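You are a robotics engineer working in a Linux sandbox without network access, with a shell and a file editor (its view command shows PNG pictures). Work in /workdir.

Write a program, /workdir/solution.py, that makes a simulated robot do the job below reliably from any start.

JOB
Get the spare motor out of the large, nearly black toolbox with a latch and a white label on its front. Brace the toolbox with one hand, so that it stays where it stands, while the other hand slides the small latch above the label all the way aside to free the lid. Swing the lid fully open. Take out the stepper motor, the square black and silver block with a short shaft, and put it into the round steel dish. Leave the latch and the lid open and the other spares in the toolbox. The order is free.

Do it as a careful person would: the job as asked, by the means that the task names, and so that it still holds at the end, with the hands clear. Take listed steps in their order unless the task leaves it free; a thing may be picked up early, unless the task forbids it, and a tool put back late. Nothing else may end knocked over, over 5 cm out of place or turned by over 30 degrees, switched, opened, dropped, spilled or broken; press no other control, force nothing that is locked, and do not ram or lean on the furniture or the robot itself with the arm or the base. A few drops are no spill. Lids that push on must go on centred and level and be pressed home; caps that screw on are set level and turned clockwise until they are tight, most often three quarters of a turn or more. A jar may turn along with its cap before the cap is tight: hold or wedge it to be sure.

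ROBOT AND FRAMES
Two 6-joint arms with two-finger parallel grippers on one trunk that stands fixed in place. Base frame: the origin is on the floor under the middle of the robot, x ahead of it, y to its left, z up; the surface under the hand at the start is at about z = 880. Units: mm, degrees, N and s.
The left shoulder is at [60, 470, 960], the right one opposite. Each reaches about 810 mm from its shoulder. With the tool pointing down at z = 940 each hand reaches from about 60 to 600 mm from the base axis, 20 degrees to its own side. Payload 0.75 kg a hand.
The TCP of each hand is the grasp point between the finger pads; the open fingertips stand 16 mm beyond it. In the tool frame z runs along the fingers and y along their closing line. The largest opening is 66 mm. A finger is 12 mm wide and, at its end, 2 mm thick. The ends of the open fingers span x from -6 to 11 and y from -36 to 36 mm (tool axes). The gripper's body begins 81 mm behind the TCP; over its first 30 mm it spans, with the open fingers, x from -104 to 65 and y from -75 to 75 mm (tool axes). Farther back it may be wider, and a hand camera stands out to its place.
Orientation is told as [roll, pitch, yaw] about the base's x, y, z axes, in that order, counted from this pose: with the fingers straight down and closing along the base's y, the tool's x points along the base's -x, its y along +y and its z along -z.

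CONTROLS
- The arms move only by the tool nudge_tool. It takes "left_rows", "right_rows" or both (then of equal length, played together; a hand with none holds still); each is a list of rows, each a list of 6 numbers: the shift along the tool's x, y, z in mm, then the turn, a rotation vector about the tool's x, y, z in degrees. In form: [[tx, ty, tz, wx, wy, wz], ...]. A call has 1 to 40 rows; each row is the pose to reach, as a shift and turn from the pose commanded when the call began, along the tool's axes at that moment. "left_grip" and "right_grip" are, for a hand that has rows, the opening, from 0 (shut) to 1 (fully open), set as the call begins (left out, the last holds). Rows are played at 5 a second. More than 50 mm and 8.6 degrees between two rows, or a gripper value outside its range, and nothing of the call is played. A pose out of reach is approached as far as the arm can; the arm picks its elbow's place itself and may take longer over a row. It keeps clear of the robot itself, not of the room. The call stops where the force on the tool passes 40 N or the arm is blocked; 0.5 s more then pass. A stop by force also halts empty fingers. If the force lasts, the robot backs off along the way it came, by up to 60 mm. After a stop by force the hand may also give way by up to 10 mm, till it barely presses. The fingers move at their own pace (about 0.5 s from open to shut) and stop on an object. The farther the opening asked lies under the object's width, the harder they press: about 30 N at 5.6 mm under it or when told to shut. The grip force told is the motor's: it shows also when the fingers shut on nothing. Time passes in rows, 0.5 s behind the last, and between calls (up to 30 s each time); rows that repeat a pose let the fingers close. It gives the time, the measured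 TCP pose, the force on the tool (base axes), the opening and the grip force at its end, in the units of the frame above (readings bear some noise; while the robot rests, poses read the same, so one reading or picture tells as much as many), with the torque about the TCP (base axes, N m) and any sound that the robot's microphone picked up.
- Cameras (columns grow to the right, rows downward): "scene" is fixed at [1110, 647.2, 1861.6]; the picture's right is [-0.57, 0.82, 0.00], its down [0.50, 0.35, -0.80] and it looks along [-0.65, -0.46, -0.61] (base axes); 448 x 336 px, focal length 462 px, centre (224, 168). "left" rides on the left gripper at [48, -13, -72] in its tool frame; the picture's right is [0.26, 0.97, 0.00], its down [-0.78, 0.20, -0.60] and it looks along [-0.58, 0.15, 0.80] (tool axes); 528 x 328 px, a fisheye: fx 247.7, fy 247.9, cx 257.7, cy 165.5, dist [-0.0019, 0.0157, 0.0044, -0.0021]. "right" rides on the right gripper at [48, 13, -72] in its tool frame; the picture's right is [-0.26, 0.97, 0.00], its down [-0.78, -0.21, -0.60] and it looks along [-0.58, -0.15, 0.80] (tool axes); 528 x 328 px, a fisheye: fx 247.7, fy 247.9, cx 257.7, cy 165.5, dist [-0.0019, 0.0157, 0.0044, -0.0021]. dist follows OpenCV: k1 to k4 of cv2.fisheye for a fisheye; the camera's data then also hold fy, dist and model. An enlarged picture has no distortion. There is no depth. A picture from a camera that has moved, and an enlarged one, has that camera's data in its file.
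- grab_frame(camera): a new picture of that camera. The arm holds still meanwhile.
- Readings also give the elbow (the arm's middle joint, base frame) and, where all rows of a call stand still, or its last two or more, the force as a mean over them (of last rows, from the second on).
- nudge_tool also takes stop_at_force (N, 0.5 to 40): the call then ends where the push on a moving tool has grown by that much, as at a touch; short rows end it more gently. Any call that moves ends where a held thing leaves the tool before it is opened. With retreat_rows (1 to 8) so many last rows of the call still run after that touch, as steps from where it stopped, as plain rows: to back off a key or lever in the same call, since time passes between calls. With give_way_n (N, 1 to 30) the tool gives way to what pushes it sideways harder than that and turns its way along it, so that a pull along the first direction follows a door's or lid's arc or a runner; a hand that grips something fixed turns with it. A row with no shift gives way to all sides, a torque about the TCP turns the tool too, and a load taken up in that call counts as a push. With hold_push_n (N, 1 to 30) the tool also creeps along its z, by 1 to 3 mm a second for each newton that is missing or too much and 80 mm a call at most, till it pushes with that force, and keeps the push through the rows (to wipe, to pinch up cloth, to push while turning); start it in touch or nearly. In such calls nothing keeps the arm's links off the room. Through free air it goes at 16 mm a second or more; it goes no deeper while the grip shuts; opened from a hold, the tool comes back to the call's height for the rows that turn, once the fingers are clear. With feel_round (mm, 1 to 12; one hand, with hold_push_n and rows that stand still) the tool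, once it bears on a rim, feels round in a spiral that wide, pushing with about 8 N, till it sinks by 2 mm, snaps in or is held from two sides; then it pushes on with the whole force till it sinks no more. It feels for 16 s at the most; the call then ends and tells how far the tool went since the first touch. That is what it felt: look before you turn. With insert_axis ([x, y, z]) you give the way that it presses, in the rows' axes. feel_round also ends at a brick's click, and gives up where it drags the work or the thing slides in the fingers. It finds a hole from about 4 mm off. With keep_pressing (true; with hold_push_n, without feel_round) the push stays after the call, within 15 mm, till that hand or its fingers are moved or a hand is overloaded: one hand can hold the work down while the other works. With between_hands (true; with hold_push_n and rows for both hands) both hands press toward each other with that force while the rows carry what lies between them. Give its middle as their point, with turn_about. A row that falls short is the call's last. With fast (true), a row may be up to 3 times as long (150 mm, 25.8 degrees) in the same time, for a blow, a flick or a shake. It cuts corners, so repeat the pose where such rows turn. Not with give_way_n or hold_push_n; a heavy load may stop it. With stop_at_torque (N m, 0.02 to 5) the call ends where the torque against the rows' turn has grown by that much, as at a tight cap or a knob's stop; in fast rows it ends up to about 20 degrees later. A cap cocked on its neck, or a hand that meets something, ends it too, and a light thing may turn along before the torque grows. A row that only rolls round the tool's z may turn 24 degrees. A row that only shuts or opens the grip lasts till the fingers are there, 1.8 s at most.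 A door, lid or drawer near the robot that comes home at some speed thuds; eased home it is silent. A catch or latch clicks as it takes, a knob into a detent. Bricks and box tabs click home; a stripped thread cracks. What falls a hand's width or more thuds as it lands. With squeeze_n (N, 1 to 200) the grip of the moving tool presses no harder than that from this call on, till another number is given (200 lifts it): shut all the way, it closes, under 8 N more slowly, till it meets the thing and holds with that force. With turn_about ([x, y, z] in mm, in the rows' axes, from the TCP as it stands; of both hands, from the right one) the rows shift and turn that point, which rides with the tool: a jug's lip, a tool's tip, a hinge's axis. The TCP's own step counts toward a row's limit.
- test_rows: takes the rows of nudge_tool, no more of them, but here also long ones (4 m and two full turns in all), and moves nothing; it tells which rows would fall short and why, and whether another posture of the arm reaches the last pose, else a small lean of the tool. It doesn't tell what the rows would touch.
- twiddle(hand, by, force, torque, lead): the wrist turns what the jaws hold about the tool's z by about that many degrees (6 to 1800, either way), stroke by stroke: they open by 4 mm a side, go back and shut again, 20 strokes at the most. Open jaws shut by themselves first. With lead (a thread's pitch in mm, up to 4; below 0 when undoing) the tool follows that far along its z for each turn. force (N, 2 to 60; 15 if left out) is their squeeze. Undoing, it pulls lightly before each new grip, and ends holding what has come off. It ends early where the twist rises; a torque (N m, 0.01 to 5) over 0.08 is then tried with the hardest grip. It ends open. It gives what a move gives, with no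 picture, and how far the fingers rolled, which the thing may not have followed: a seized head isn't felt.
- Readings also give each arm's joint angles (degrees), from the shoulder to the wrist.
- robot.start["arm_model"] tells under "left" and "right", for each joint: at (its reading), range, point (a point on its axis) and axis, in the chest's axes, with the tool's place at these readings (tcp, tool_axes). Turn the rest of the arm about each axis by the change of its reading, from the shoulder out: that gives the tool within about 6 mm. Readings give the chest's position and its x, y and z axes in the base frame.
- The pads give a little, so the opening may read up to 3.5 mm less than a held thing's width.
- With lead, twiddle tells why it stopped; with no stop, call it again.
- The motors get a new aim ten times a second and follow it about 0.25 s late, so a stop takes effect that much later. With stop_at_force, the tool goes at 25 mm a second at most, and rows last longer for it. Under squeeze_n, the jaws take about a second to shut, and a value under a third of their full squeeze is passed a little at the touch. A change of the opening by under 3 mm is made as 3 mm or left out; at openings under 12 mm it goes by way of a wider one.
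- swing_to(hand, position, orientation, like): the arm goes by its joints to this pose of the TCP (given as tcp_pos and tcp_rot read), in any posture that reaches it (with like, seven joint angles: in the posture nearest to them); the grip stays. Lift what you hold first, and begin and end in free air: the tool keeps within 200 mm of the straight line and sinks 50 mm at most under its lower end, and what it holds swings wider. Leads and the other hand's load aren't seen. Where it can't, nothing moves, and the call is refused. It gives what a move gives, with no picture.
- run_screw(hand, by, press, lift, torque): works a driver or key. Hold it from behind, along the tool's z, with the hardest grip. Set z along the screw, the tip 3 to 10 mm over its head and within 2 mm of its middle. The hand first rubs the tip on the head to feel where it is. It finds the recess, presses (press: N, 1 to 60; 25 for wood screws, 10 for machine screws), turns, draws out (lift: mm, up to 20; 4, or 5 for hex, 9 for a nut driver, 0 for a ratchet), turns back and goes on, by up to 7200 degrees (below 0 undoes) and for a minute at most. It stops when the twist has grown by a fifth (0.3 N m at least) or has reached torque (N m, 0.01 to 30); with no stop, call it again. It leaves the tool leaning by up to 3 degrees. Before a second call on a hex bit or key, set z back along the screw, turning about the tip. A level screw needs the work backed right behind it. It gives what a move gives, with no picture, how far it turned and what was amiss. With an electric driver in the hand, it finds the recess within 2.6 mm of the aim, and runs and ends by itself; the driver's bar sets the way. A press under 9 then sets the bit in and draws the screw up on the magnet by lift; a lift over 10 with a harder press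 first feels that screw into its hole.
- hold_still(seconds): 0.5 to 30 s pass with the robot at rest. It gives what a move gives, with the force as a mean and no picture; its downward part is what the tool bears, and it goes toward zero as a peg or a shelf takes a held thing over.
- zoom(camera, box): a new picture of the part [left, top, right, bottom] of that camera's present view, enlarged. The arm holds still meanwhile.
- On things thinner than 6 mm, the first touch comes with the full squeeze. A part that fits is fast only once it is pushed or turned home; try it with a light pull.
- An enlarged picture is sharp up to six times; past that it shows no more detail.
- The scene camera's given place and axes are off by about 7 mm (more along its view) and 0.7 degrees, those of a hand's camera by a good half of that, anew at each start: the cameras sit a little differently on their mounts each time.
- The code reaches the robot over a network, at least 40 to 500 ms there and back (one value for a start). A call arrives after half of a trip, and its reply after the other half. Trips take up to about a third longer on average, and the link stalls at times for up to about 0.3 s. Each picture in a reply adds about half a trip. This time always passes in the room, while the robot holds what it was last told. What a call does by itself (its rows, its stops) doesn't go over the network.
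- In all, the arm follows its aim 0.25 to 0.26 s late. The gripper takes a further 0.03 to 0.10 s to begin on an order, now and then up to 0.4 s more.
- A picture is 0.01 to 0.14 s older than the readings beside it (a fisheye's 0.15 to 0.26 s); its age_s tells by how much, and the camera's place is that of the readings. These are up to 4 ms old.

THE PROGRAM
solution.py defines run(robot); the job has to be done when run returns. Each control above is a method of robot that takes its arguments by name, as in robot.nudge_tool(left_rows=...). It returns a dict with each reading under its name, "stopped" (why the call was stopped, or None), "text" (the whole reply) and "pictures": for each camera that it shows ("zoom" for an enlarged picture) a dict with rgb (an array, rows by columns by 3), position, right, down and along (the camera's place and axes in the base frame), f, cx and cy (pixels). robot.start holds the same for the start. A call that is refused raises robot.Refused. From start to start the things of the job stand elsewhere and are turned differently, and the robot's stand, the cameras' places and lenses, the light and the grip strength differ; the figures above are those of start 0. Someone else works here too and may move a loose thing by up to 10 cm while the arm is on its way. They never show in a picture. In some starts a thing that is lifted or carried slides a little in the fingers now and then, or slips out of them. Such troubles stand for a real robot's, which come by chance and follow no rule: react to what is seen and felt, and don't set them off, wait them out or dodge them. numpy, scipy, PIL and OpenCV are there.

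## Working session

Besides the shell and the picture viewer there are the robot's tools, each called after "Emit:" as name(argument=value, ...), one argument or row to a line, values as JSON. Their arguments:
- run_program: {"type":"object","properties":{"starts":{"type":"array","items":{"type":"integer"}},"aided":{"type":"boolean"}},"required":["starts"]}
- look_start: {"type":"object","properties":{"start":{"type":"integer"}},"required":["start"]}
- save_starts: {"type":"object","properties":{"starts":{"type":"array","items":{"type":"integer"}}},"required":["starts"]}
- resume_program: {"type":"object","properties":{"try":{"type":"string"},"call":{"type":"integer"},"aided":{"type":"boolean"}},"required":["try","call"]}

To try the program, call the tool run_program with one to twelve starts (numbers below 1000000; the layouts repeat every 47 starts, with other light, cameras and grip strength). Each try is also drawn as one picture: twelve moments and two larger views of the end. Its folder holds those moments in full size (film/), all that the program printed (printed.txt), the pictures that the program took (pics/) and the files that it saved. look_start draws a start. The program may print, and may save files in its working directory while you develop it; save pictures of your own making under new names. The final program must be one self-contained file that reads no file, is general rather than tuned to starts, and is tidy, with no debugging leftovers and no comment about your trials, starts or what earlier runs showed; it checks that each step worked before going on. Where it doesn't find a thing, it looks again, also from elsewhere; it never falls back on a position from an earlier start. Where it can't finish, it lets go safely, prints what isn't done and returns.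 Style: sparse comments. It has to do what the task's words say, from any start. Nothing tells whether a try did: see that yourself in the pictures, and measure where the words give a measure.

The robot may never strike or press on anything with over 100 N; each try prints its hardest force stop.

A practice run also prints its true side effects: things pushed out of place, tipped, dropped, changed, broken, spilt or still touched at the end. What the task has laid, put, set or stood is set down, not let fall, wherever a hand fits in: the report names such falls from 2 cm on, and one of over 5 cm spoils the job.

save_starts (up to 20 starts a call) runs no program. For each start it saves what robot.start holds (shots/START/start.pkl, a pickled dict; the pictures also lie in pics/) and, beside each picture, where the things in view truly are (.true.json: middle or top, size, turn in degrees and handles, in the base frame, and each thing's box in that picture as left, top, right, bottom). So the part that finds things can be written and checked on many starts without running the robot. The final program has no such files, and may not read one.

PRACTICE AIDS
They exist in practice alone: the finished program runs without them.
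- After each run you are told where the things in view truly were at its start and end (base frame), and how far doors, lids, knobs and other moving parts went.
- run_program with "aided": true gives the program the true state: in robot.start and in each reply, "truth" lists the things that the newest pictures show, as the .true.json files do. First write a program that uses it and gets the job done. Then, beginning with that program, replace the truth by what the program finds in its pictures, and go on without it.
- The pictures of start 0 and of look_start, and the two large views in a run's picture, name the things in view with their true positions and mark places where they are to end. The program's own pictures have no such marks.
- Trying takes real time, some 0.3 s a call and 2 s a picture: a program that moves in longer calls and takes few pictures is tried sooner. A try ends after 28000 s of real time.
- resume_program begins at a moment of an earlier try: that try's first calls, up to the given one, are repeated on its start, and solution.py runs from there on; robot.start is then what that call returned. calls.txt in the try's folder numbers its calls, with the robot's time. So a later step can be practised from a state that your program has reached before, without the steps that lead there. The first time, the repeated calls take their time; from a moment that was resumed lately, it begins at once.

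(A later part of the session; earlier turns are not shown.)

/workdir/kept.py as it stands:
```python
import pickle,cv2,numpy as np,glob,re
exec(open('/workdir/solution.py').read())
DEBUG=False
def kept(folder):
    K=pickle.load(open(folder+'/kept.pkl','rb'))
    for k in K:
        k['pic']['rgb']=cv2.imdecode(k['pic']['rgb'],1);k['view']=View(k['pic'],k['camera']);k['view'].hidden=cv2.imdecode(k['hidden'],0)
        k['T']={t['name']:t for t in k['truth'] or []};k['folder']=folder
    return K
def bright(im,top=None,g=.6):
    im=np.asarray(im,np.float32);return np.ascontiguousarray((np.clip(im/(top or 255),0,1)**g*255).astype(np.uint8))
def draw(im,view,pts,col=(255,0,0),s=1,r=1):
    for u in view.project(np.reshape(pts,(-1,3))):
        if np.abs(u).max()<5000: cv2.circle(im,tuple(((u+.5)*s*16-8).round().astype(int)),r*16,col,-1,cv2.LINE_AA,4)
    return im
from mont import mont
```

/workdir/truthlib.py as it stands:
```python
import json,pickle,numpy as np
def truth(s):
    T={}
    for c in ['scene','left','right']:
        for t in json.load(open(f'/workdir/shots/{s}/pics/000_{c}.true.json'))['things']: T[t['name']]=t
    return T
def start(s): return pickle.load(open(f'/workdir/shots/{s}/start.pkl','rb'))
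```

```bash
cd /workdir; cat src/e_things.py src/f_motor.py
```

```text
# ---------------------------------------------------------------- the toolbox (x along it, front toward -y)

BODY = ((-115, -63, 0), (115, 67, 88))
LID = ((-115, -63, 88), (115, 67, 105))
LID_OUTLINE = ((-115, -63, 88), (115, 67, 98))
WALLS = (((-115, -63, 0), (-112, 67, 88)), ((112, -63, 0), (115, 67, 88)), ((-115, -63, 0), (115, -60, 88)),
         ((-115, 64, 0), (115, 67, 88)), ((-7, -63, 0), (-3, 67, 66)))
FLOOR = 3.0
FITTINGS = ((-86, -78, 73), (37, -63, 96))
HINGE = np.array([0, 69.6, 88])
LABEL = np.array([[-35, -63.2, 53.6], [35, -63.2, 53.6], [35, -63.2, 33.6], [-35, -63.2, 33.6]])
LATCH_HALF, LATCH_TRAVEL, LID_OPEN = 11.0, 26.0, 96.0
BENCH = grid(np.arange(180, 760, 12), np.arange(-450, 560, 12), [TABLE])
PRINTER = block(pose(), (630, -900, TABLE), (1100, -190, 1260))  # with the sweep of its door
REVERSED = flat_pose(0, 4, 180, 0)


def near(T, reach, step=12):
    offsets = grid(np.arange(-reach, reach + 1, step), np.arange(-reach, reach + 1, step), [0])
    return (*T[:2, 3], TABLE) + offsets[np.linalg.norm(offsets, axis=1) <= reach + step / 2]


def lid_pose(angle):
    return placed(turn(-angle * X), HINGE, HINGE)


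def box_edges(lid, spacing):
    return np.r_[cuboid_edges(*BODY, spacing), moved(lid_pose(lid), cuboid_edges(*LID_OUTLINE, spacing))]


def box_corners(lid):
    return np.r_[corners(*BODY), apply(lid_pose(lid), corners(*LID))]


def silhouette(view, box, lid):
    edges = box_edges(lid, 9)
    solids = [block(np.eye(4), *BODY), block(lid_pose(lid), *LID_OUTLINE)]
    return edges[~blocked(apply(inv(box), view.camera[:3, 3]), edges[:, 0] + 1.5 * edges[:, 2], solids)]


def search_box(view, lid, places, yaws):
    """The likeliest poses of a dark shape like the toolbox, best first."""
    tone = view.against_wood[0]
    unlike = np.maximum(view.woody, ramp(tone, -0.3, 0))
    edges = box_edges(lid, 55) if lid else cuboid_edges(BODY[0], LID_OUTLINE[1], 45)
    core = grid(np.linspace(-90, 90, 5), (-38, 0, 42), (30, 70))
    places = places[view.at(unlike, places + 50 * Z, 0) < 0.8]
    found = []
    for yaw in yaws * bool(len(places)):
        R = turn(yaw * Z)
        inside, outside, middle = (view.at(unlike, places[:, None] + points @ R.T, unseen) for points, unseen in
                                   ((edges[:, 0] - 11 * edges[:, 2], 0.1), (edges[:, 0] + 13 * edges[:, 2], 0), (core, 0.2)))
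        score = (outside * (1 - inside)).mean(1) - 0.8 * inside.mean(1) - 0.5 * middle.mean(1)
        found += [(score[k], flat_pose(*places[k, :2], yaw)) for k in np.argsort(-score)[:3]]
    best = []
    for _, box in sorted(found, key=lambda item: -item[0]):
        if all(gap(box, other)[0] > 40 or abs(wrap(yaw_of(box) - yaw_of(other), 180)) > 25 for other in best):
            best.append(box)
    return best[:3]


def fit_box(view, box, lid):
    """Fit the toolbox's outline. Gives the share of the outline that is seen and fits, and the pose."""
    middle = pose(p=(0, 0, 60))
    start, x, scale = box @ middle, np.zeros(6), view.scale(box[:3, 3])
    for reaches in ((28, 20), (14, 9), (6, 4)):
        edges = moved(inv(middle), silhouette(view, nudged(start, x) @ inv(middle), lid))
        x, shown, good = fit_edges(view, lambda x: moved(nudged(start, x), edges), x, [40, 40, 20, 1.2, 1.2, 10],
                                   scale * np.array(reaches), 0.18, max(1.5, 3 * scale), "glow")
    return share(shown, good), nudged(start, x) @ inv(middle)


def box_evidence(view, box, lid):
    """How much of the outline lies on a step from dark to bright, less what has wood on its inside."""
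    edges = moved(box, silhouette(view, box, lid))
    good = on_steps(view, edges, 0.18, max(1.5, 3 * view.scale(box[:3, 3])), "glow")[1]
    return good.sum() - 2 * view.at(view.woody, edges[:, 0] - 7 * edges[:, 2], 0).sum()


def fit_body(view, box, lid, pivot):
    """Fit the outline of the open toolbox's body, given the true height of a point in it."""
    start, x, scale = pose(box[:3, :3], pivot), np.zeros(6), view.scale(pivot)
    solids, edges = [block(box, *BODY), block(box @ lid_pose(lid), *LID)], moved(box, cuboid_edges(*BODY, 4))
    clear = [~blocked(view.camera[:3, 3], edges[:, 0] + d * edges[:, 2], solids) for d in (1.5, 7)]
    edges = moved(inv(start), edges[clear[0] & clear[1]])
    x, shown, good = fit_edges(view, lambda x: moved(nudged(start, x), edges), x, [12, 12, 0.05, 0.12, 0.12, 4],
                               scale * np.array([13, 9, 5, 3, 2]), 0.18, max(1.5, 1.5 * scale), "glow")
    return good.sum() / (shown.sum() + 8), nudged(start, x) @ inv(start) @ box


def find_box(view, lid, places, yaws):
    fits = [fit_box(view, box, lid) for box in search_box(view, lid, places, list(yaws))]
    return max(fits, key=lambda fit: fit[0], default=(0.0, None))


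def levelled(view, seen):
    """A thing's pose on the table, with the camera turned so that the thing stands level."""
    seen = placed(turn(np.degrees(np.cross(seen[:3, 2], Z))), view.camera[:3, 3], view.camera[:3, 3]) @ seen
    return flat_pose(*seen[:2, 3], yaw_of(seen))


def label_evidence(view, box):
    """Above zero where the label is seen in its place, below where it should be and is not."""
    middle = apply(box, LABEL.mean(0))
    on, beside = (view.at(view.tone, apply(box, grid(xs, [-63], (40, 44, 48))), np.nan)
                  for xs in (np.arange(-24, 25, 8), (-85, -70, -55, 55, 70, 85)))
    if unit(view.camera[:3, 3] - middle) @ -box[:3, 1] < 0.2 or np.isnan(on).mean() > 0.3 or np.isnan(beside).mean() > 0.6:
        return 0.0
    return np.nanpercentile(on, 70) - np.nanmedian(beside) - 0.55


def find_label(view, box):
    """The toolbox's pose as its label shows it, or None."""
    want = view.project(apply(box, LABEL))
    area = cv2.contourArea(want.astype(np.float32))
    low, high = np.percentile(view.tone, [10, 99.5])
    quads = []
    for level in (0.3, 0.45, 0.6, 0.75, 0.88):
        bright = ((view.tone > low + level * (high - low)) & (view.hidden == 0)).astype(np.uint8)
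        for contour in cv2.findContours(bright, cv2.RETR_LIST, cv2.CHAIN_APPROX_SIMPLE)[0]:
            hull = cv2.convexHull(contour)
            if len(hull) >= 4 and 0.4 * area < cv2.contourArea(contour) < 2.5 * area:
                quad = cv2.approxPolyN(hull, 4).reshape(-1, 2).astype(float)
                quads += [np.roll(q, k, 0) for q in (quad, quad[::-1]) for k in range(4) if len(q) == 4]
    quads.sort(key=lambda q: np.abs(q - q.mean(0) - want + want.mean(0)).mean())
    middle = LABEL.mean(0)
    label, shape = box @ pose(p=middle), LABEL - middle
    edges = outline(shape, (24, 12, 24, 12))
    starts = [least_squares(lambda x: np.r_[(view.project(apply(nudged(label, x), shape)) - quad).ravel(), x[3:] / 3], np.zeros(6)).x
              for quad in quads[:4]]
    for x, reaches in [(x, (6, 3, 2)) for x in starts] + [(np.zeros(6), (24, 12, 6, 3, 2))]:
        x, shown, good = fit_edges(view, lambda x: moved(nudged(label, x), edges), x, [200, 200, 200, 8, 8, 8], reaches, 0.25)
        if good.sum() > 0.88 * shown.sum() and min(side.sum() for side in np.split(good, (24, 36, 60))) >= 3:
            return nudged(label, x) @ pose(p=-middle)
    return None


def latch_scores(view, box, offsets):
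    def at(image, points):
        return view.at(image, apply(box, offsets[:, None, None] * X + points), np.nan)

    score = 0
    for x, y, low, high in ((-11, -73.5, 74, 94), (11, -73.5, 74, 94), (-11, -69.5, 78, 91), (-2.2, -73.5, 76, 90), (-2.2, -78.5, 76, 90),
                            (2.2, -78.5, 76, 90)):
        line = grid([x], [y], np.arange(low, high))
        aside = 1.5 * X / np.linalg.norm(np.diff(view.project(apply(box, [line[0], line[0] + X])), axis=0))
        score += np.minimum(np.abs(np.nan_to_num(at(view.tone, line + aside) - at(view.tone, line - aside)).mean(1)), 0.2)
    for z in (73, 94.5):
        line = grid(np.arange(-10, 11), [-73.5], [z])
        score += np.minimum(np.abs(np.nan_to_num(at(view.tone, line + 1.5 * Z) - at(view.tone, line - 1.5 * Z))), 0.25).mean(1)
    face = at(view.tone / 2 - 2 * view.warmth, np.r_[grid(np.arange(-10, 11), [-73.5], np.arange(75, 96, 2)), grid([-11], [-72, -71], np.arange(75, 95))])
    return score + np.nan_to_num(np.clip(face - np.nanmedian(face), -0.3, 0.3)).mean(1)


def latch_offset(view, box):
    """How far the latch stands aside, from the edges of its paler, bluer plate and of its thumb ridge."""
    offsets = np.arange(-2, LATCH_TRAVEL + 3, 0.25)
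    return offsets[latch_scores(view, box, offsets).argmax()]


# ---------------------------------------------------------------- the dish

DISH_RADIUS, DISH_HEIGHT, DISH_FLOOR = 75.0, 42.0, 11.0


def search_rim(view, place):
    """The place near this one where the dish's rim meets the most contrast."""
    spots, rim = np.concatenate([near(pose(p=place), 30, 3) + dz * Z for dz in (-11, 0, 11)]), circle(DISH_RADIUS, DISH_HEIGHT, 48)
    aside = max(2.5, 1.5 / view.scale(place)) * rim[:, 2]
    tone, warmth = (view.at(image, spots[:, None] + rim[:, 0] + aside, np.nan) - view.at(image, spots[:, None] + rim[:, 0] - aside, np.nan)
                    for image in (view.tone, view.warmth))
    return spots[np.nan_to_num(np.clip(np.abs(tone) + 2 * warmth, 0, 0.4), nan=0.15).mean(1).argmax()]


def find_dish(view, places):
    """A grey round thing with the dish's rim. Gives the share of the rim that fits, and the dish's place."""
    tone, warmth = view.against_wood
    steel = ramp(-warmth, 0.06, 0.22) * ramp(tone, -1.0, -0.6)
    inside = np.concatenate([circle(r, DISH_HEIGHT, n)[:, 0] for r, n in ((20, 6), (42, 12), (62, 18))])
    around = circle(DISH_RADIUS + 17, DISH_HEIGHT, 24)[:, 0]
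    score = view.at(steel, places[:, None] + inside, 0.3).mean(1) - view.at(steel, places[:, None] + around, 0.2).mean(1)
    rim, fits = circle(DISH_RADIUS - 0.5, DISH_HEIGHT, 72), [(0.0, None)]
    for _ in range(4):
        place = places[score.argmax()]
        if score.max() < 0.22:
            break
        score[np.linalg.norm(places - place, axis=1) < 45] = 0
        scale = view.scale(place)
        for start, reaches in ((pose(p=place), (14, 8, 4, 2)), (pose(p=search_rim(view, place)), (6, 4, 2))):
            x, shown, good = fit_edges(view, lambda x: moved(nudged(start, x), rim), np.zeros(6), [40, 40, 6, 1, 1, 0.1],
                                       scale * np.array(reaches), 0.08, max(1.5, 2.5 * scale), "relief")
            fits.append((share(shown, good), nudged(start, x)))
    return max(fits, key=lambda fit: fit[0])


# ---------------------------------------------------------------- the motor (origin in its face, z along its shaft)

MOTOR = ((-17.5, -17.5, -36), (17.5, 17.5, 0))
MOTOR_HULL = np.r_[corners(*MOTOR), [[0, 0, 22]]]
MOTOR_MIDDLE = np.array([0, 0, -18.0])


def face_edges(count):
    return np.concatenate([moved(pose(turn(a * Z)), edge((17.7, -15, 0), (17.7, 15, 0), -X, count)) for a in (0, 90, 180, 270)])


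def search_face(view, places):
    """The likeliest poses of the motor's silver face at these places, best first."""
    shine, edges, found = np.log(view.silver + 12), face_edges(5), []
    for yaw in range(0, 90, 9):
        R = turn(yaw * Z)
        inside, outside = (view.at(shine, places[:, None] + (edges[:, 0] + d * edges[:, 2]) @ R.T, np.nan) for d in (3, -3))
        sides = np.nan_to_num(np.clip(inside - outside, -0.3, 0.6), nan=0.1).reshape(-1, 4, 5).mean(2)
        score = sides.mean(1) + sides.min(1)
        found += [(score[k], pose(R, places[k])) for k in np.argsort(-score)[:4]]
    best = []
    for _, face in sorted(found, key=lambda item: -item[0]):
        if all(gap(face, other)[0] > 12 for other in best):
            best.append(face)
    return best[:4]


def fit_face(view, face):
    edges, scale = face_edges(16), view.scale(face[:3, 3])
    x, shown, good = fit_edges(view, lambda x: moved(nudged(face, x), edges), np.zeros(6), [12, 12, 12, 1.0, 1.0, 8],
                               scale * np.array([4, 2.5, 1.2, 0.8]), 0.15, max(1.5, 0.5 * scale), "silver")
    return share(shown, good), nudged(face, x)


def find_motor(view, floors):
    """The motor standing at one of these places. Gives the share of its face's outline that fits, and its pose."""
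    return max((fit_face(view, face) for face in search_face(view, floors + 36 * Z)), key=lambda fit: fit[0])
```

```bash
cd /workdir; cat src/h_fetch.py src/i_main.py src/x1.py src/x2.py
```

```text
# ---------------------------------------------------------------- the motor's way to the dish

PINCH = np.array([2.5, 0, TIP_Z - 7])
SHAFT_GRIPS = ((1.0, 22.0, 12.0), (1.8, 16.0, 13.0), (3.0, 15.0, 15.5))  # cost, opening, height over the face
BODY_OPENING = 58.0


class Grasp:
    """A way to take the motor. The fingers close level but for the cant, which the motor will follow."""

    def __init__(self, hand, motor, opening, point, azimuth, dip, roll, cant=0):
        self.hand, self.opening, self.dip, self.roll = hand, opening, dip, roll
        R = aimed(azimuth, dip, roll)
        self.pose = placed(R @ turn(cant * X), PINCH, point)
        self.held = inv(placed(R, PINCH, point)) @ motor

    def set_downs(self, place):
        """(cost, pose) of ways to stand the motor at this place."""
        for aside, lean in itertools.product((0, -25, 25, -55, 55), (0, 8, -8, -15, -22)):
            R = aimed(self.hand.bearing(place) + aside, self.dip + lean, self.roll)
            T = placed(R, apply(self.held, MOTOR_MIDDLE), place + (18 + 0.25 * abs(lean)) * Z)
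            yield self.hand.effort([T, shifted(T, 30 * Z)]) + (lean / 9) ** 2 + (aside / 120) ** 2, T

    def raised(self, T, shift):
        T = shifted(T, shift)
        return self.hand.eased(T, apply(T @ self.held, MOTOR_MIDDLE))


class Fetcher(Opener):
    def __init__(self, robot):
        super().__init__(robot)
        self.motor = self.grasp = self.trace = None
        self.laid = False

    def middle(self):
        return apply(self.motor, MOTOR_MIDDLE)

    def in_box(self):
        return distances([self.middle()], [block(self.box, *BODY)])[0] < 0

    def in_dish(self):
        return np.linalg.norm((self.middle() - self.dish[:3, 3])[:2]) < DISH_RADIUS - 18

    # ---- finding it

    def floor(self, places):
        """The places, dropped onto the table or the floor of the toolbox or the dish."""
        places = np.array(places, float) * (1, 1, 0) + TABLE * Z
        boxed = distances(places + 44 * Z, [block(self.box, *BODY)]) < 0
        dished = np.linalg.norm(places - self.dish[:3, 3], axis=1) < DISH_RADIUS
        return places + (FLOOR * boxed + DISH_FLOOR * dished)[:, None] * Z

    def sight_motor(self, view, around, reach):
        places = near(pose(p=around), reach, 3)
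        places = places[np.abs(distances(places + 44 * Z, [block(self.box, *BODY)]) + 1) > 12]
        quality, motor = find_motor(view, self.floor(places))
        if DEBUG: print('  motor', round(quality, 2), apply(inv(self.box), motor[:3, 3]).round(1), round(wrap(yaw_of(motor) - yaw_of(self.box), 90)))
        if quality < 0.6:
            raise Lost("the motor is not where it was")
        return motor

    def stand_motor(self, view, seen):
        height = self.floor([seen[:3, 3]])[0, 2] + 36
        self.motor = flat_pose(*view.on_level(view.project(seen[:3, 3]), height)[:2], yaw_of(seen), height)

    def look_into_box(self, x):
        points = apply(self.box, corners((x - 54, -60, 40), (x + 54, 64, 40)))
        eyes = [((dx / 70) ** 2 + (y / 70) ** 2 + ((z - 290) / 100) ** 2, apply(self.box, (x + dx, y, z)))
                for dx, y, z in grid((-50, 0, 50), (-80, -40, 0), (250, 310))]
        hand, T = self.viewpoint(self.hands, points, eyes)
        self.park(hand.partner)
        self.go(hand, T)
        self.fix_on_outline(hand)
        view = self.look(hand, points, 0.2)
        seen = self.sight_motor(view, apply(self.box, (x, 0, 0)), 85)
        rise = (TABLE + FLOOR + 36 - seen[2, 3]) * Z
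        view.camera, seen = shifted(view.camera, rise), shifted(seen, rise)
        quality, box = fit_body(view, self.box, self.lid, seen[:3, 3])
        if DEBUG: print('  body', round(quality, 2), apply(inv(box), seen[:3, 3]).round(1))
        seen = self.box @ inv(box) @ seen if quality > 0.7 else seen
        self.motor = flat_pose(*seen[:2, 3], yaw_of(seen), TABLE + FLOOR + 36)

    def look_at_table(self, around, reach):
        points = near(pose(p=around), reach / 2, reach / 2) + 20 * Z
        eyes = [((x * x + y * y) / 120 ** 2, np.r_[around[:2], TABLE] + (x, y, 290)) for x, y in grid((-120, -60, 0), (-120, -60, 0, 60, 120))]
        hand, T = self.viewpoint(self.hands, points, eyes)
        self.park(hand.partner)
        self.go(hand, T)
        if np.linalg.norm((around - self.dish[:3, 3])[:2]) < DISH_RADIUS + 30:
            self.fix_on_dish(hand)
        view = self.look(hand, points, 0.6)
        self.stand_motor(view, self.sight_motor(view, around, reach))

    def seek(self):
        """Look for the motor where it was last, then in the toolbox and farther around."""
        if DEBUG: stage('seek')
        looks = [(self.look_into_box, x) for x in (-58, 55)]
        if self.trace is not None:
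            inside = distances([np.r_[self.trace[:2], TABLE + 44]], [block(self.box, *BODY)])[0] < 0
            looks.insert(2 * inside, (self.look_at_table, self.trace, 110))
            looks += [(self.look_at_table, self.trace + 130 * heading(a), 110) for a in range(0, 360, 72)]
        for look, *where in looks:
            try:
                return look(*where)
            except Stopped:
                raise
            except Failed:
                continue
        raise Lost("did not find the motor")

    # ---- planning

    def grasps(self, hand):
        """(cost, grasp) by the shaft or by the body."""
        straight = hand.bearing(self.middle())
        for dip, roll in itertools.product(range(90, 44, -5), (0, 180)):
            lean = ((90 - dip) / 32) ** 2
            for azimuth in yaw_of(self.motor) + np.arange(0, 360, 90):
                yield lean, Grasp(hand, self.motor, BODY_OPENING, self.middle(), azimuth, dip, roll)
            for (cost, opening, height), aside, cant in itertools.product(SHAFT_GRIPS, range(-90, 91, 10), (0, -6, 6, -12, 12)):
                point = apply(self.motor, height * Z)
                yield lean + cost + (cant / 9) ** 2, Grasp(hand, self.motor, opening, point, straight + aside, dip, roll, cant)

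    def over_motor(self, grasp, height):
        """A pose for looking at the motor, with the fingertips about so far above its face."""
        distance, face = 88 + height / -grasp.pose[2, 2], self.motor[:3, 3]
        return grasp.hand.eased(placed(grasp.pose[:3, :3], np.array([48 - 0.24 * distance, 0, distance - 72]), face), face)

    def pick_poses(self, grasp):
        """Two poses to look from, the last before the grasp, and those of the lift."""
        T, inward = grasp.pose, np.zeros(3)
        if self.in_box():
            inward = np.r_[0.3 * (apply(self.box, (math.copysign(58, apply(inv(self.box), self.middle())[0]), 0, 0)) - self.middle())[:2], 0]
        return [self.over_motor(grasp, 125), self.over_motor(grasp, 70), shifted(T, -28 * T[:3, 2]),
                shifted(T, 16 * Z), grasp.raised(T, 45 * Z + inward), grasp.raised(T, 80 * Z + inward), grasp.raised(T, 112 * Z + inward)]

    def dish_spots(self):
        return [(0, self.dish[:3, 3] + DISH_FLOOR * Z)]

    def bare_spots(self):
        """(cost, place) of bare spots on the table that the left hand reaches."""
        spots = grid(np.arange(280, 560, 30), np.arange(-200, 370, 30), [TABLE])
        patch = near(pose(), 55, 11) - TABLE * Z
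        wood = np.max([view.at(view.woody, spots[:, None] + patch, 0) for view in self.views], 0).mean(1)
        room = distances(spots + 20 * Z, self.box_blocks() + self.around())
        far = np.linalg.norm((spots - self.left.shoulder)[:, :2], axis=1)
        costs = [tight(r, 55, 130) + 30 * (1 - w) + (max(0, f - 540) / 70) ** 2 for w, r, f in zip(wood, room, far)]
        return [(cost, spot) for cost, spot in zip(costs, spots) if cost < 9]

    def plan_put(self, grasp, places):
        things = grown(self.box_blocks() + self.around(), 15)
        options = [(cost + more, T) for cost, place in places for more, T in grasp.set_downs(place)]
        return self.cheapest(options, lambda T: tight(grasp.hand.room([T], things, grasp.opening, behind=55), 3, 30), "to set the motor down")

    def plan_pick(self):
        spots = [(cost + 2.5, spot) for cost, spot in self.bare_spots()]
        things = self.box_blocks(hollow=True) + self.around()
        if not self.in_box():
            things = grown(things, 12)
        face = apply(self.motor, face_edges(5)[:, 0])
        onward = {}

        def further(grasp):
            hand = grasp.hand
            cost = tight(hand.room([grasp.pose], things, grasp.opening), 1, 10)
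            if cost == math.inf:
                return cost
            poses = self.pick_poses(grasp)
            if hand.effort(poses) == math.inf:
                return math.inf
            stance = (hand, grasp.dip, grasp.roll)
            if stance not in onward:
                places = self.dish_spots() + [(c, spot) for c, spot in spots if hand is self.right and np.linalg.norm(spot - hand.shoulder) < 760]
                onward[stance] = min(c + more for c, place in places for more, _ in grasp.set_downs(place))
            hidden = blocked((poses[1] @ hand.camera)[:3, 3], face, things, 1).mean()
            return (cost + 0.5 * hand.effort(poses) + onward[stance] + 5 * hidden + gap(poses[1], grasp.pose)[1] / 12
                    + tight(hand.room(poses[2:], things, grasp.opening), 1, 6) + tight(hand.room(poses[:2], things, OPEN), 5, 18))

        options = [(cost + 0.5 * hand.effort([grasp.pose]), grasp) for hand in self.hands for cost, grasp in self.grasps(hand)]
        return self.cheapest(options, further, "to take the motor")

    # ---- taking and carrying it

    def fix_on_motor(self, hand, reach):
        view = self.look(hand, apply(self.motor, corners((-reach, -reach, 0), (reach, reach, 0))), 0.3)
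        eye = view.camera[:3, 3]
        for low, high in WALLS:
            if blocked(eye, apply(self.motor, 1.4 * face_edges(3)[:, 0]), [block(self.box, low, high)], 1).any():
                view.hide(apply(self.box, corners(low, high)), 2 * view.scale(self.middle()))
        seen = self.sight_motor(view, self.middle(), reach)
        twist = wrap(yaw_of(self.motor) - yaw_of(seen), 90)
        if DEBUG: print('  shift', (self.motor - seen)[:3, 3].round(1), round(twist, 1))
        if abs(twist) > 10:
            raise Lost("the motor is turned")
        hand.locate(placed(turn(twist * Z), seen[:3, 3], self.motor[:3, 3]) @ hand.tool)

    def pick(self):
        grasp = self.plan_pick()
        hand = grasp.hand
        if DEBUG: stage('pick'); print('pick', hand.name, grasp.opening, describe(grasp.pose[:3, :3]), round(hand.room([grasp.pose], self.box_blocks(True), grasp.opening), 1))
        far, close, before, *lift = self.pick_poses(grasp)
        self.park(hand.partner)
        self.go(hand, far)
        if self.in_box():
            with contextlib.suppress(Lost):
                self.fix_on_outline(hand)
        self.fix_on_motor(hand, 45)
        hand.settle(close, 2.5, 10)
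        self.fix_on_motor(hand, 24)
        hand.grip(grasp.opening)
        self.retreat = hand, [before, close]
        hand.settle(before, 1.2, 6)
        hand.settle(blend(before, grasp.pose, 0.6), 1.2, 4)
        hand.move(grasp.pose, pace=3, load=0)
        if DEBUG: print('  at grasp', (hand.tool - grasp.pose)[:3, 3].round(1))
        self.grasp, self.laid, hand.cargo = grasp, False, apply(grasp.held, MOTOR_HULL)
        hand.grip(0.0, 5)
        if DEBUG: print('  width', hand.width)
        self.check_hold()
        for k, T in enumerate(lift):
            self.retreat = hand, lift[k:]
            hand.move(T, pace=7, load=0)
        self.retreat = None

    def check_hold(self):
        hand = self.grasp.hand
        if hand.width < (25 if self.grasp.opening == BODY_OPENING else 1.0):
            raise Lost("the motor is not in the fingers")
        self.motor = hand.tool @ self.grasp.held
        self.trace = self.middle()

    def fix_on_dish(self, hand):
        view = self.look(hand, apply(self.dish, circle(DISH_RADIUS, DISH_HEIGHT, 8)[:, 0]), 0.45)
        view.hide(apply(self.box, corners(BODY[0], LID[1])))
        quality, seen = find_dish(view, near(self.dish, 130, 6))
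        if DEBUG: print('  dish', round(quality, 2), seen is not None and (seen - self.dish)[:3, 3].round())
        if quality < 0.35:
            raise Lost("the dish is not where it was")
        self.dish = flat_pose(*seen[:2, 3], 0)

    def set_down(self, target):
        hand = self.grasp.hand
        self.retreat = hand, [self.grasp.raised(target, 75 * Z)]
        hand.move(self.grasp.raised(target, 50 * Z), pace=8, load=0)
        self.check_hold()
        if not hand.touch_down(target, 25):
            raise Lost("nothing bears the motor")
        if DEBUG: print('  down', (hand.tool - target)[:3, 3].round(1), hand.width)
        self.check_hold()
        hand.hold(hand.q)
        self.laid = True
        back = shifted(hand.tool, -45 * hand.tool[:3, 2])
        self.retreat = hand, [back, hand.eased(shifted(back, 40 * Z), back[:3, 3])]
        self.let_go()
        self.withdraw()

    def let_go(self):
        hand, opening = self.grasp.hand, self.grasp.opening
        self.motor, self.grasp, hand.cargo = None, None, hand.cargo[:0]
        hand.grip(opening)

    def put(self):
        grasp, hand = self.grasp, self.grasp.hand
        if DEBUG: stage('put')
        self.check_hold()
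        try:
            target = self.plan_put(grasp, self.dish_spots())
        except Failed:
            target = self.plan_put(grasp, self.bare_spots())
            self.go(hand, grasp.raised(target, 85 * Z), 25)
        else:
            self.go(hand, grasp.raised(target, 85 * Z), 25)
            self.check_hold()
            self.fix_on_dish(hand)
            target = self.plan_put(grasp, self.dish_spots())
            hand.move(grasp.raised(target, 75 * Z), pace=10)
        if DEBUG: print('put', describe(target[:3, :3]), target[:3, 3].round())
        self.set_down(target)
        self.park(hand)


# ---------------------------------------------------------------- the job

LID_ANGLES = [LID_OPEN, 80, 62, 44, 22, 0]
SETBACKS, STEPS = 9, 45


class Job(Fetcher):
    def __init__(self, robot):
        super().__init__(robot)
        self.surveyed = False

    def undone(self):
        states = {"the latch is not aside": self.unlatched, "the lid is not fully open": self.lid == LID_OPEN,
                  "the motor is not in the dish": self.laid and self.motor is not None and self.in_dish()}
        return [text for text, done in states.items() if not done]

    def step(self):
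        if not self.surveyed:
            if DEBUG: stage('survey')
            for hand in self.hands:
                self.calibrate(hand)
            self.survey(LID_ANGLES if self.lid_touched else [0])
            self.unlatched &= self.lid > 0 or not self.lid_touched
            self.surveyed = True
            if DEBUG: check(self)
        elif not self.unlatched:
            self.slide_latch()
        elif self.lid < LID_OPEN:
            self.surveyed = False
            self.open_lid()
        elif self.grasp:
            self.put()
        elif self.motor is None:
            self.seek()
        else:
            self.pick()

    def recover(self):
        """Get clear of things, and forget what may have changed."""
        if self.grasp:
            hand = self.grasp.hand
            hand.hold(hand.q)
            try:
                self.check_hold()
            except Lost:
                self.trace = apply(hand.tool @ self.grasp.held, MOTOR_MIDDLE)
                self.let_go()
        self.withdraw()
        if not self.grasp:
            self.motor = None
        self.surveyed = False
        for hand in self.hands:
            self.park(hand)

    def work(self):
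        troubles = (Failed, self.robot.Refused)
        for _ in range(STEPS):
            if self.surveyed and not self.undone() or self.setbacks > SETBACKS:
                break
            try:
                self.step()
            except troubles as trouble:
                print("Setback:", trouble)
                self.setbacks += 1
                for _ in range(3):
                    with contextlib.suppress(*troubles):
                        self.recover()
                        break
        if self.grasp:
            with contextlib.suppress(*troubles):
                target = self.plan_put(self.grasp, self.bare_spots())
                self.go(self.grasp.hand, self.grasp.raised(target, 85 * Z), 25)
                self.set_down(target)
        for hand in self.hands:
            with contextlib.suppress(*troubles):
                self.park(hand)
        print("Not done: " + "; ".join(self.undone()) if self.undone() else "Done: the toolbox is open and the motor is in the dish.")


def run(robot):
    Job(robot).work()

DEBUG=True
LOG=[];KEPT=[];JOB=None;STAGE=['start']
np.set_printoptions(suppress=True,precision=2,linewidth=170)
def describe(R):
    z=R[:,2];az=math.degrees(math.atan2(z[1],z[0]));dip=math.degrees(math.asin(np.clip(-z[2],-1,1)))
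    return round(az),round(dip),round(rotvec(aimed(az,dip).T@R)[2])
TRUTH={};FIRST={}
def note(reply):
    for t in reply.get('truth') or []: TRUTH[t['name']]=t;FIRST.setdefault(t['name'],t)
def true_box():
    if 'spares case' not in TRUTH: return ''
    a,b=FIRST['spares case'],TRUTH['spares case'];d=turn(-a['yaw']*Z)@np.subtract(b['centre'],a['centre'])
    return 'T %.0f %.0f %.0f L%s'%(d[0],d[1],wrap(b['yaw']-a['yaw']),TRUTH.get('spares case latch',{}).get('now'))
def log(h,reply):
    note(reply)
    LOG.append((h.name,h.q,h.ik(h.aim,h.q),h.lead.copy(),h.force,reply[h.name+'_ft_torque'],reply['stopped']))
    if reply['stopped'] or 'short' in reply['text'] or reply.get('sound'): print('REPLY',h.name,reply['stopped'],reply.get('sound'),h.width,h.force)
def keep(h,view,reply):
    note(reply)
    KEPT.append(dict(stage=STAGE[0],hand=h.name if h else 'scene',pic=reply['pictures'].get('zoom') or reply['pictures']['scene'],camera=view.camera,hidden=view.hidden.copy(),tool=h.tool if h else None,reading=h.reading if h else None,width=h.width if h else None,truth=reply.get('truth'),box=JOB.box,dish=JOB.dish,lid=JOB.lid,qs=[k.q for k in JOB.hands]))
def stage(s): STAGE[0]=s;print('==',s)
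def dump():
    import pickle,zlib
    for k in KEPT:
        k['pic']=dict(k['pic']);k['pic']['rgb']=cv2.imencode('.png',np.asarray(k['pic']['rgb']))[1];k['hidden']=cv2.imencode('.png',k['hidden'])[1]
    pickle.dump(KEPT,open('kept.pkl','wb'));pickle.dump(LOG,open('log.pkl','wb'))
SETBACKS=3
def run(robot):
    import io,contextlib,traceback
    global JOB
    buf=io.StringIO()
    with contextlib.redirect_stdout(buf):
        try: JOB=Job(robot);JOB.work()
        except Exception as e: traceback.print_exc(file=buf);print(repr(e))
        finally: dump()
    s=buf.getvalue();open('out.txt','w').write(s);L=s.splitlines();print('|'.join([l[:60] for l in L[:-1] if l.startswith('Setback')]+L[-1:]))
def check(j):
    print('SURVEY box',j.box[:2,3].round(),round(yaw_of(j.box)),'dish',j.dish[:2,3].round(),'lid',j.lid)
```

```bash
cd /workdir; cat ls.sh; sed -n '/== latch$/,/== lid/p' runs/024_start111/out.txt | cut -c1-130 | head -90
```

```text
# latch summary: ls.sh run starts...
r=$1;shift
for s in $*; do awk -v s=$s '/^latch/{printf "\n%s %s ", s, $0} /  outline/&&!l{printf "q%s ", $2} /   latch /{f=substr($5,2)+0; if(f>m)m=f; n++} /   bear/{printf "p%s ", $2} /  offset/{printf "| n%d F%.0f o%s %s,%s,%s %s ", n,m,$2,$4,$5,$6,$7; m=0;n=0} /== lid/{l=1} /Setback/&&!l{printf "SB "}' runs/${r}_start$s/out.txt | sed 's/brace//;s/latch//;s/  */ /g;s/\. / /g'; done; echo
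== latch
latch left (64, 37, 0) brace [182.  45. -90.] [ 72 -42 105]
  anchor left [-12.2   1.8  -2.6] [-0.4  0.5  0.2] 13 1
  outline 0.6
  anchor right [-19.3  -2.9   3.3] [ 2.1  0.2 -1.3] 20 3
  anchor left [0.2 3.6 1.6] [-0.   0.1  0.2] 13 1
   touch 8 [0.1 0.4 6.8]
   touch 4 [-1.4  0.9  3.9]
   touch 0 [-2.   1.2  1.3]
   touch -4 [-1.5  1.5  1. ]
   bear 21 [ 4.9  9.1 21.2] [-0.4 -0.8 -1. ] T 0 0 0 L0.0
  anchor left [ 0.3 -3.  -0.5] [ 0.1 -0.1  0.1] 12 1
  offset -0.25 T 0 0 0 L0.0
== latched
   settle [0.5 0.1 1.4]
  latch start [-16.1 -68.3  80.7] -0.1 2.47
   latch -16.0 -68.0 80.6 F1.3 r10 brace 0.2 0.2 0.1 c0.0 p21 r23 T 0 0 0 L0.0
   latch -16.0 -68.1 80.6 F2.5 r17 brace 0.3 0.3 0.1 c1.4 p21 r24 T 0 0 0 L0.0
   latch -15.8 -67.8 80.7 F3.8 r18 brace 0.4 0.4 0.1 c1.4 p21 r23 T 0 0 0 L0.0
   latch -14.9 -68.2 80.7 F5.1 r16 brace 0.2 0.5 0.1 c2.8 p21 r23 T 0 0 0 L0.0
   latch -14.6 -67.9 80.5 F6.6 r12 brace 0.3 0.5 0.1 c2.8 p21 r21 T 0 0 0 L0.0
   latch -13.5 -67.7 80.3 F7.7 r12 brace 0.4 0.8 0.1 c4.2 p21 r18 T 1 1 0 L0.0
   latch -10.4 -68.0 79.7 F8.0 r14 brace 0.3 1.0 0.2 c4.2 p21 r17 T 1 1 0 L0.0
   latch -8.7 -68.4 79.1 F9.2 r23 brace 0.5 0.6 0.3 c4.2 p21 r18 T 1 1 0 L0.0
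   latch -8.6 -68.5 79.1 F10.5 r16 brace 1.0 0.5 0.4 c5.8 p21 r18 T 1 1 0 L0.1
   latch -7.7 -68.7 79.0 F11.9 r23 brace 1.4 0.9 0.3 c7.0 p21 r23 T 1 1 0 L0.2
   latch -7.3 -68.5 78.8 F13.3 r21 brace 1.4 0.9 0.3 c7.0 p21 r22 T 1 1 0 L0.2
   latch -7.1 -68.6 78.8 F14.9 r22 brace 1.5 0.8 0.4 c8.7 p21 r22 T 1 1 0 L0.2
   latch -6.9 -68.8 78.8 F16.4 r23 brace 1.5 0.8 0.4 c8.7 p21 r22 T 1 1 1 L0.3
   latch -6.7 -68.8 78.8 F18.1 r20 brace 1.1 1.0 1.2 c10.5 p21 r23 T 2 1 1 L0.6
   latch -4.3 -68.9 78.9 F18.9 r20 brace 1.1 1.1 1.1 c10.5 p21 r23 T 3 0 1 L0.9
   latch -4.0 -69.0 78.9 F20.8 r23 brace 1.1 1.1 1.0 c11.7 p21 r23 T 3 0 1 L1.0
   latch -3.1 -69.0 78.7 F22.7 r24 brace 1.1 1.1 1.0 c11.7 p21 r22 T 3 0 1 L1.0
   latch -2.0 -69.9 78.9 F24.6 r36 brace 1.3 0.9 1.0 c11.7 p21 r21 T 4 -0 2 L1.0
  anchor left [ 5.2  4.7 -0.2] [-0.  -0.  -1.3] 10 1
  offset 1.25 T 4 1 2 L1.5
== latched
   settle [ 1.5  0.6 -0.3]
  latch start [-14.2 -68.8  79.2] -0.0 2.46
   latch -10.6 -68.1 78.3 F0.1 r10 brace 2.0 2.4 0.2 c0.0 p21 r16 T 5 2 2 L1.5
   latch -8.3 -68.0 77.7 F0.1 r13 brace 2.0 2.4 0.2 c0.0 p21 r18 T 5 2 1 L1.5
   latch -8.1 -68.2 77.7 F1.1 r19 brace 2.0 2.3 0.3 c1.5 p21 r18 T 5 2 1 L1.5
   latch -8.0 -68.2 78.1 F2.2 r8 brace 2.0 2.3 0.3 c1.5 p21 r18 T 5 2 1 L1.5
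   latch -7.9 -68.2 78.4 F3.3 r9 brace 2.0 2.4 0.4 c2.7 p21 r20 T 5 2 1 L1.5
   latch -7.9 -68.2 78.8 F4.5 r11 brace 2.0 2.4 0.4 c2.7 p21 r19 T 5 2 1 L1.5
   latch -7.7 -68.5 79.2 F5.9 r12 brace 1.9 2.2 0.5 c4.2 p21 r23 T 5 2 2 L1.6
   latch -7.7 -68.1 79.3 F7.2 r13 brace 1.9 2.6 0.4 c4.2 p21 r22 T 5 2 2 L1.6
   latch -7.6 -68.1 79.2 F8.1 r12 brace 1.9 2.6 0.4 c5.3 p21 r24 T 5 2 2 L1.6
   latch -7.3 -68.0 79.2 F9.3 r17 brace 1.9 2.7 0.4 c5.3 p21 r23 T 5 2 2 L1.7
   latch -7.3 -68.0 79.2 F10.5 r17 brace 2.0 2.7 0.5 c6.6 p21 r21 T 5 2 2 L1.7
   latch -7.0 -68.1 79.1 F11.7 r15 brace 2.0 2.6 0.5 c6.6 p21 r22 T 5 2 2 L1.8
   latch -6.9 -68.0 79.1 F13.0 r20 brace 2.0 2.6 0.5 c8.0 p21 r22 T 5 2 2 L1.8
   latch -6.7 -67.8 79.1 F14.3 r19 brace 2.0 2.8 0.6 c8.0 p21 r21 T 5 2 2 L1.9
   latch -6.6 -67.9 78.8 F15.4 r23 brace 1.8 2.8 0.5 c9.5 p21 r24 T 5 2 2 L2.0
   latch -6.2 -68.1 78.8 F16.4 r21 brace 1.8 2.7 0.4 c9.5 p21 r22 T 5 2 2 L2.1
   latch -6.0 -68.3 79.0 F17.7 r19 brace 1.9 2.5 0.5 c10.6 p21 r24 T 5 2 2 L2.3
   latch -4.7 -68.5 79.0 F18.6 r28 brace 1.8 2.6 0.5 c10.6 p21 r22 T 6 2 2 L2.3
   latch -4.7 -68.6 79.0 F20.1 r24 brace 1.1 3.2 0.7 c11.9 p21 r21 T 8 2 3 L2.4
   latch -1.8 -68.6 79.0 F20.4 r24 brace 1.2 3.3 0.5 c11.9 p21 r22 T 8 2 3 L2.5
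   latch -1.6 -68.6 79.0 F22.1 r26 brace 1.2 3.4 0.5 c11.9 p21 r23 T 8 2 3 L2.5
   latch -1.1 -68.6 79.0 F23.7 r27 brace 1.2 3.4 0.5 c11.9 p21 r23 T 8 2 3 L2.6
   latch -0.8 -68.8 78.9 F25.3 r32 brace 1.1 3.2 0.5 c11.9 p21 r21 T 8 1 3 L2.7
  anchor left [ 4.6  4.  -0.7] [ 0.  -0.2 -1. ] 11 2
  offset 3.25 T 8 1 3 L3.0
== latched
   settle [-0.9 -0.1  0.7]
  latch start [-12.7 -68.2  79.9] -0.0 2.46
   latch -9.3 -68.2 79.7 F0.1 r2 brace 1.7 3.7 0.0 c0.0 p21 r19 T 9 2 3 L3.0
   latch -6.6 -67.6 79.1 F0.1 r11 brace 1.7 3.7 0.0 c0.0 p21 r19 T 9 2 3 L3.0
   latch -6.6 -68.0 79.0 F1.3 r19 brace 1.7 3.7 0.1 c1.4 p21 r19 T 9 2 3 L3.1
   latch -6.4 -68.1 79.5 F2.2 r9 brace 1.8 3.6 0.1 c1.4 p21 r17 T 9 2 3 L3.1
   latch -6.4 -67.8 79.1 F3.4 r16 brace 1.7 3.7 0.1 c2.6 p21 r17 T 9 2 3 L3.1
   latch -6.1 -67.8 79.1 F4.5 r5 brace 1.8 3.6 0.2 c2.6 p21 r18 T 9 2 3 L3.1
   latch -6.0 -67.7 79.1 F5.8 r10 brace 1.7 3.6 0.2 c4.0 p21 r22 T 9 2 3 L3.1
   latch -5.6 -68.1 79.1 F6.9 r20 brace 1.8 3.4 0.3 c4.0 p21 r22 T 9 2 3 L3.1
   latch -5.4 -68.2 79.0 F7.9 r17 brace 1.9 3.4 0.2 c5.1 p21 r21 T 9 2 3 L3.2
   latch -5.3 -68.3 79.1 F9.1 r13 brace 1.9 3.4 0.3 c5.1 p21 r21 T 9 2 3 L3.2
   latch -5.2 -68.2 79.1 F10.3 r19 brace 1.8 3.4 0.3 c6.5 p21 r20 T 9 2 3 L3.3
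   latch -4.9 -67.9 79.0 F11.7 r17 brace 1.9 3.6 0.4 c6.5 p21 r22 T 9 2 3 L3.4
   latch -4.8 -68.0 79.0 F13.2 r20 brace 1.9 3.4 0.5 c8.1 p21 r22 T 9 2 3 L3.5
   latch -4.5 -68.2 79.2 F14.4 r17 brace 2.0 3.5 0.5 c8.1 p21 r23 T 9 2 3 L3.5
   latch -4.3 -68.2 79.2 F15.7 r21 brace 1.8 3.6 0.8 c9.5 p21 r23 T 9 2 3 L3.8
   latch -4.1 -68.1 79.2 F17.1 r19 brace 1.8 3.8 0.7 c9.5 p21 r23 T 9 2 3 L3.8
   latch -3.9 -68.2 79.3 F18.6 r23 brace 1.8 3.5 0.7 c10.9 p21 r23 T 10 2 3 L4.6
   latch -2.5 -68.4 79.3 F19.6 r24 brace 1.8 3.5 0.7 c10.9 p21 r23 T 10 2 3 L5.0
   latch -2.3 -68.7 79.2 F21.3 r31 brace 1.7 3.3 0.7 c12.0 p21 r23 T 10 2 3 L5.3
   latch -2.0 -68.9 79.2 F22.8 r25 brace 1.7 3.3 0.8 c12.0 p21 r22 T 10 2 3 L5.4
   latch -1.4 -68.7 79.0 F24.3 r27 brace 1.7 3.3 0.8 c12.0 p21 r22 T 10 2 4 L5.7
  anchor left [ 3.1  1.2 -1.4] [-0.3  0.1 -1. ] 13 3
  offset 5.75 T 10 2 4 L6.1
```

```bash
cd /workdir; cat sk.py; cat offl.py; python3 sk.py runs/024_start111 | head -30
```

```text
import sys
exec(open('kept.py').read())
# usage: sk.py run:idx,idx ...   (no idx: list)
ims=[]
for a in sys.argv[1:]:
    f,_,ii=a.partition(':');K=kept('runs/'+f)
    if not ii:
        print(f,' '.join('%d:%s/%s'%(i,k['stage'][:4],k['hand'][0]) for i,k in enumerate(K[:90])));continue
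    for i in map(int,ii.split(',')):
        k=K[i];v=k['view'];im=bright(v.rgb,g=.7);im[v.hidden>0]=im[v.hidden>0]*.75
        s=min(420/im.shape[1],300/im.shape[0]);im=cv2.resize(im,None,fx=s,fy=s,interpolation=cv2.INTER_AREA)
        cv2.putText(im,'%s %d %s'%(f[9:],i,k['hand'][0]),(3,14),0,.5,(255,255,0),1);ims.append(im)
if ims: mont(ims,3,'v/a.png')
import sys,time
exec(open('/workdir/solution.py').read())
from truthlib import *
class R: pass
DEBUG=False
def job(s,cls=None):
    r=R();r.start=start(s);j=(cls or Opener)(r);T=truth(s);c=T['spares case']
    j.box=flat_pose(*c['centre'][:2],c['yaw']);j.dish=flat_pose(*T['steel parts dish']['centre'][:2],0);return j
ORDER=sorted(range(47),key=lambda s:wrap(truth(s)['spares case']['yaw']+90))
if __name__=='__main__':
  for s in map(int,sys.argv[1:]) if sys.argv[1:] else ORDER:
    j=job(s);t=time.time();o='%2d '%s
    try:
        h,Rl,Rb,sp=j.plan_latch();b=h.partner;o+='%s%s e%.0f|%s%s e%.0f %.0fs'%(h.name[0],describe(Rl)[:2],h.effort(j.latch_poses(Rl)),tuple(int(round(v)) for v in Rb),sp[:2].astype(int),b.effort(j.brace_poses(Rb,sp)),time.time()-t)
    except Failed as e: o+=str(e)
    print(o.replace(', ',' '),end=' ;; ',flush=True)Traceback (most recent call last):
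  File "/workdir/sk.py", line 6, in <module>
    f,_,ii=a.partition(':');K=kept('runs/'+f)
                              ~~~~^^^^^^^^^^^
  File "<string>", line 5, in kept
FileNotFoundError: [Errno 2] No such file or directory: 'runs/runs/024_start111/kept.pkl'
```

```bash
cd /workdir; sed -n '/== latch$/,/== lid/p' runs/024_start111/out.txt | tail -n +91 | awk '!/   latch /||NR%3==0' | grep -v 'touch\|settle' | cut -c1-110 | head -70; sh ls.sh 024 100 105 107 108 109 110 111 112
```

```text
== latched
Setback: the latch is not all the way aside
== survey
  sight right [0.67] [55] ([443.0, -39.0, 876.0], 43)
  sight left [0.94] [91] ([456.0, -43.0, 881.0], 38)
  label -0.7 2 lid 0
  dish right 0.81 [358. 232. 874.]
  dish left 0.75 [397. 241. 868.]
SURVEY box [442. -33.] -140 dish [378. 236.] lid 0
plan to the latch with the toolbox braced 2.8
== latch
latch left (57, 31, 0) brace [194.  66.   0.] [ 50 -42 105]
  anchor left [-12.4   1.6  -1.9] [-0.3  0.6  0. ] 13 1
  outline 0.9
  anchor right [-20.6  15.4   5.9] [-1.9 -1.7 -1.6] 26 3
  anchor left [0.3 3.1 0.5] [-0.2 -0.   0.4] 13 1
   bear 21 [ 6.1  8.2 24.5] [-0.  -0.1 -0.1] T 9 1 4 L6.1
  anchor left [-1.3 -3.  -0.3] [ 0.1 -0.1  0.1] 14 1
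  offset 6.5 T 9 1 4 L6.1
== latched
  latch start [ -9.5 -68.6  77. ] -0.0 2.47
   latch -6.5 -67.8 80.4 F2.3 r8 brace -0.0 1.1 -0.1 c1.3 p21 r18 T 9 2 3 L6.1
   latch -2.5 -68.0 79.6 F4.2 r8 brace 0.3 1.4 0.1 c2.3 p21 r20 T 10 3 3 L6.1
   latch -2.2 -67.8 79.8 F7.7 r14 brace 0.6 1.8 -0.0 c3.7 p21 r24 T 10 3 3 L6.2
   latch -1.4 -67.5 79.7 F10.9 r18 brace 0.9 1.9 -0.0 c6.1 p21 r22 T 10 3 3 L6.3
   latch -1.1 -67.9 79.6 F14.2 r20 brace 1.1 1.9 -0.0 c7.4 p21 r23 T 10 3 3 L6.5
   latch 0.4 -68.0 79.7 F17.7 r22 brace 0.6 2.1 -0.0 c8.8 p21 r25 T 11 3 4 L6.9
   latch 1.1 -68.2 79.7 F21.9 r25 brace 0.5 2.0 -0.0 c12.0 p21 r24 T 11 3 4 L7.2
  anchor left [ 3.3  4.  -0.9] [ 0.   0.1 -1.3] 12 1
  offset 7.75 T 12 4 5 L7.4
== latched
  latch start [ -9.  -68.8  78.9] 0.0 2.48
   latch -5.7 -67.8 79.9 F0.1 r19 brace 0.6 3.1 -0.2 c0.0 p21 r19 T 12 4 5 L7.4
   latch -4.5 -67.5 79.4 F3.4 r7 brace 0.6 3.2 -0.0 c1.5 p21 r21 T 12 4 5 L7.4
   latch -0.3 -67.8 80.2 F5.4 r14 brace 0.8 3.0 0.1 c3.0 p21 r22 T 12 4 5 L7.5
   latch 0.2 -67.4 80.3 F8.6 r9 brace 0.9 3.0 0.1 c4.2 p21 r20 T 12 4 5 L7.6
   latch 1.0 -67.7 80.3 F11.8 r21 brace 1.3 3.1 -0.1 c6.9 p21 r24 T 13 3 5 L7.7
   latch 1.6 -67.3 80.5 F15.7 r23 brace 0.7 3.2 -0.1 c8.5 p21 r26 T 14 4 5 L7.8
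   latch 2.2 -67.4 80.5 F19.6 r23 brace 0.8 3.1 -0.0 c10.1 p21 r25 T 14 4 5 L8.1
   latch 6.6 -68.4 80.3 F23.3 r26 brace 0.5 3.1 0.1 c11.6 p21 r25 T 16 4 7 L8.4
  anchor left [10.2  6.3  0.8] [-0.  -0.  -2.7] 12 4
  offset 9.0 T 18 3 8 L8.6
== latched
  latch start [ -7.  -68.4  78.9] -0.1 2.47
   latch -2.6 -67.5 80.0 F2.8 r9 brace 0.3 4.0 -0.1 c1.5 p21 r24 T 18 3 8 L8.6
   latch -2.3 -68.0 78.7 F6.8 r18 brace 0.4 3.8 -0.1 c3.0 p21 r23 T 18 3 8 L8.7
   latch -1.3 -68.4 79.2 F10.9 r10 brace 1.1 3.7 0.1 c6.3 p21 r22 T 18 3 8 L8.8
   latch 0.1 -68.2 79.0 F15.2 r17 brace 1.3 3.4 -0.0 c7.9 p21 r23 T 19 3 8 L8.9
   latch 10.7 -69.5 79.3 F16.7 r25 brace 1.1 2.3 -0.0 c9.3 p21 r24 T 19 0 9 L18.6
   latch 19.2 -69.0 78.8 F20.6 r24 brace 0.9 2.1 0.1 c11.6 p21 r24 T 19 -0 9 L26.0
  anchor left [ 7.5  0.4 -0.8] [-0.1 -0.1 -2.7] 15 6
  offset 26.5 T 20 -1 10 L26.0
== latched
plan to the lid's lip 1.1
== lid

100 right (85, 44, 0) [ 2 28 90.] [-72 -42 105] q0.8 p21 | n0 F0 o0.0 0,0,0 L0.0 | n17 F12 o25.75 -1,1,1 L26.0 
105 right (78, 31, 0) [ 3 36 -90.] [-72 -42 105] q0.61 p18 | n0 F0 o-0.25 0,0,0 L0.0 | n15 F13 o0.75 24,1,6 L0.6 | n27 F10 o0.5 36,4,11 L1.2 | n12 F0 o1.0 36,4,11 L1.2 SB 
105 right (71, 25, 0) [ 7 28 90.] [-72 -42 105] q0.71 p21 | n0 F0 o1.0 35,5,11 L1.2 | n21 F14 o2.25 58,8,19 L2.2 SB 
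105 right (85, 25, 0) [-18 28 90.] [-72 -42 105] q0.8 SB 
105 right (57, 31, 0) [-16 28 90.] [-72 -22 105] q0.53 SB 
107 right (78, 31, 0) [-14 36 -90.] [-72 -42 105] q0.58 p21 | n0 F0 o0.25 0,0,0 L0.0 | n19 F16 o17.25 7,1,4 L17.2 | n13 F14 o26.0 12,2,6 L26.0 
108 right (78, 37, 0) [ -1 36 -90.] [-72 -42 105] q0.71 p21 | n0 F0 o0.0 3,1,0 L-0.0 | n25 F16 o26.25 8,1,2 L26.0 
109 left (78, 37, 0) [195 45 90.] [ 50 -22 105] q0.73 p21 | n0 F0 o0.25 -1,1,0 L0.0 | n70 F0 o1.25 4,6,2 L1.2 | n18 F7 o3.25 11,6,6 L2.3 | n21 F11 o26.5 14,-2,15 L26.0 
110 right (78, 37, 0) [-13 36 -90.] [-72 -42 105] q0.76 p21 | n0 F0 o-0.25 1,-0,0 L0.0 | n19 F7 o26.25 1,-0,0 L26.0 
111 left (64, 37, 0) [182 45 -90.] [ 72 -42 105] q0.6 p21 | n0 F0 o-0.25 0,0,0 L0.0 | n18 F25 o1.25 4,1,2 L1.5 | n23 F25 o3.25 8,1,3 L3.0 | n21 F24 o5.75 10,2,4 L6.1 SB 
111 left (57, 31, 0) [194 66 0.] [ 50 -42 105] q0.9 p21 | n0 F0 o6.5 9,1,4 L6.1 | n23 F25 o7.75 12,4,5 L7.4 | n23 F26 o9.0 18,3,8 L8.6 | n18 F21 o26.5 20,-1,10 L26.0 
112 right (71, 25, 0) [-10 28 -90.] [-72 -42 105] q0.64 p21 | n0 F0 o0.25 0,0,0 L0.0 | n13 F12 o26.25 -1,1,0 L26.0 
```

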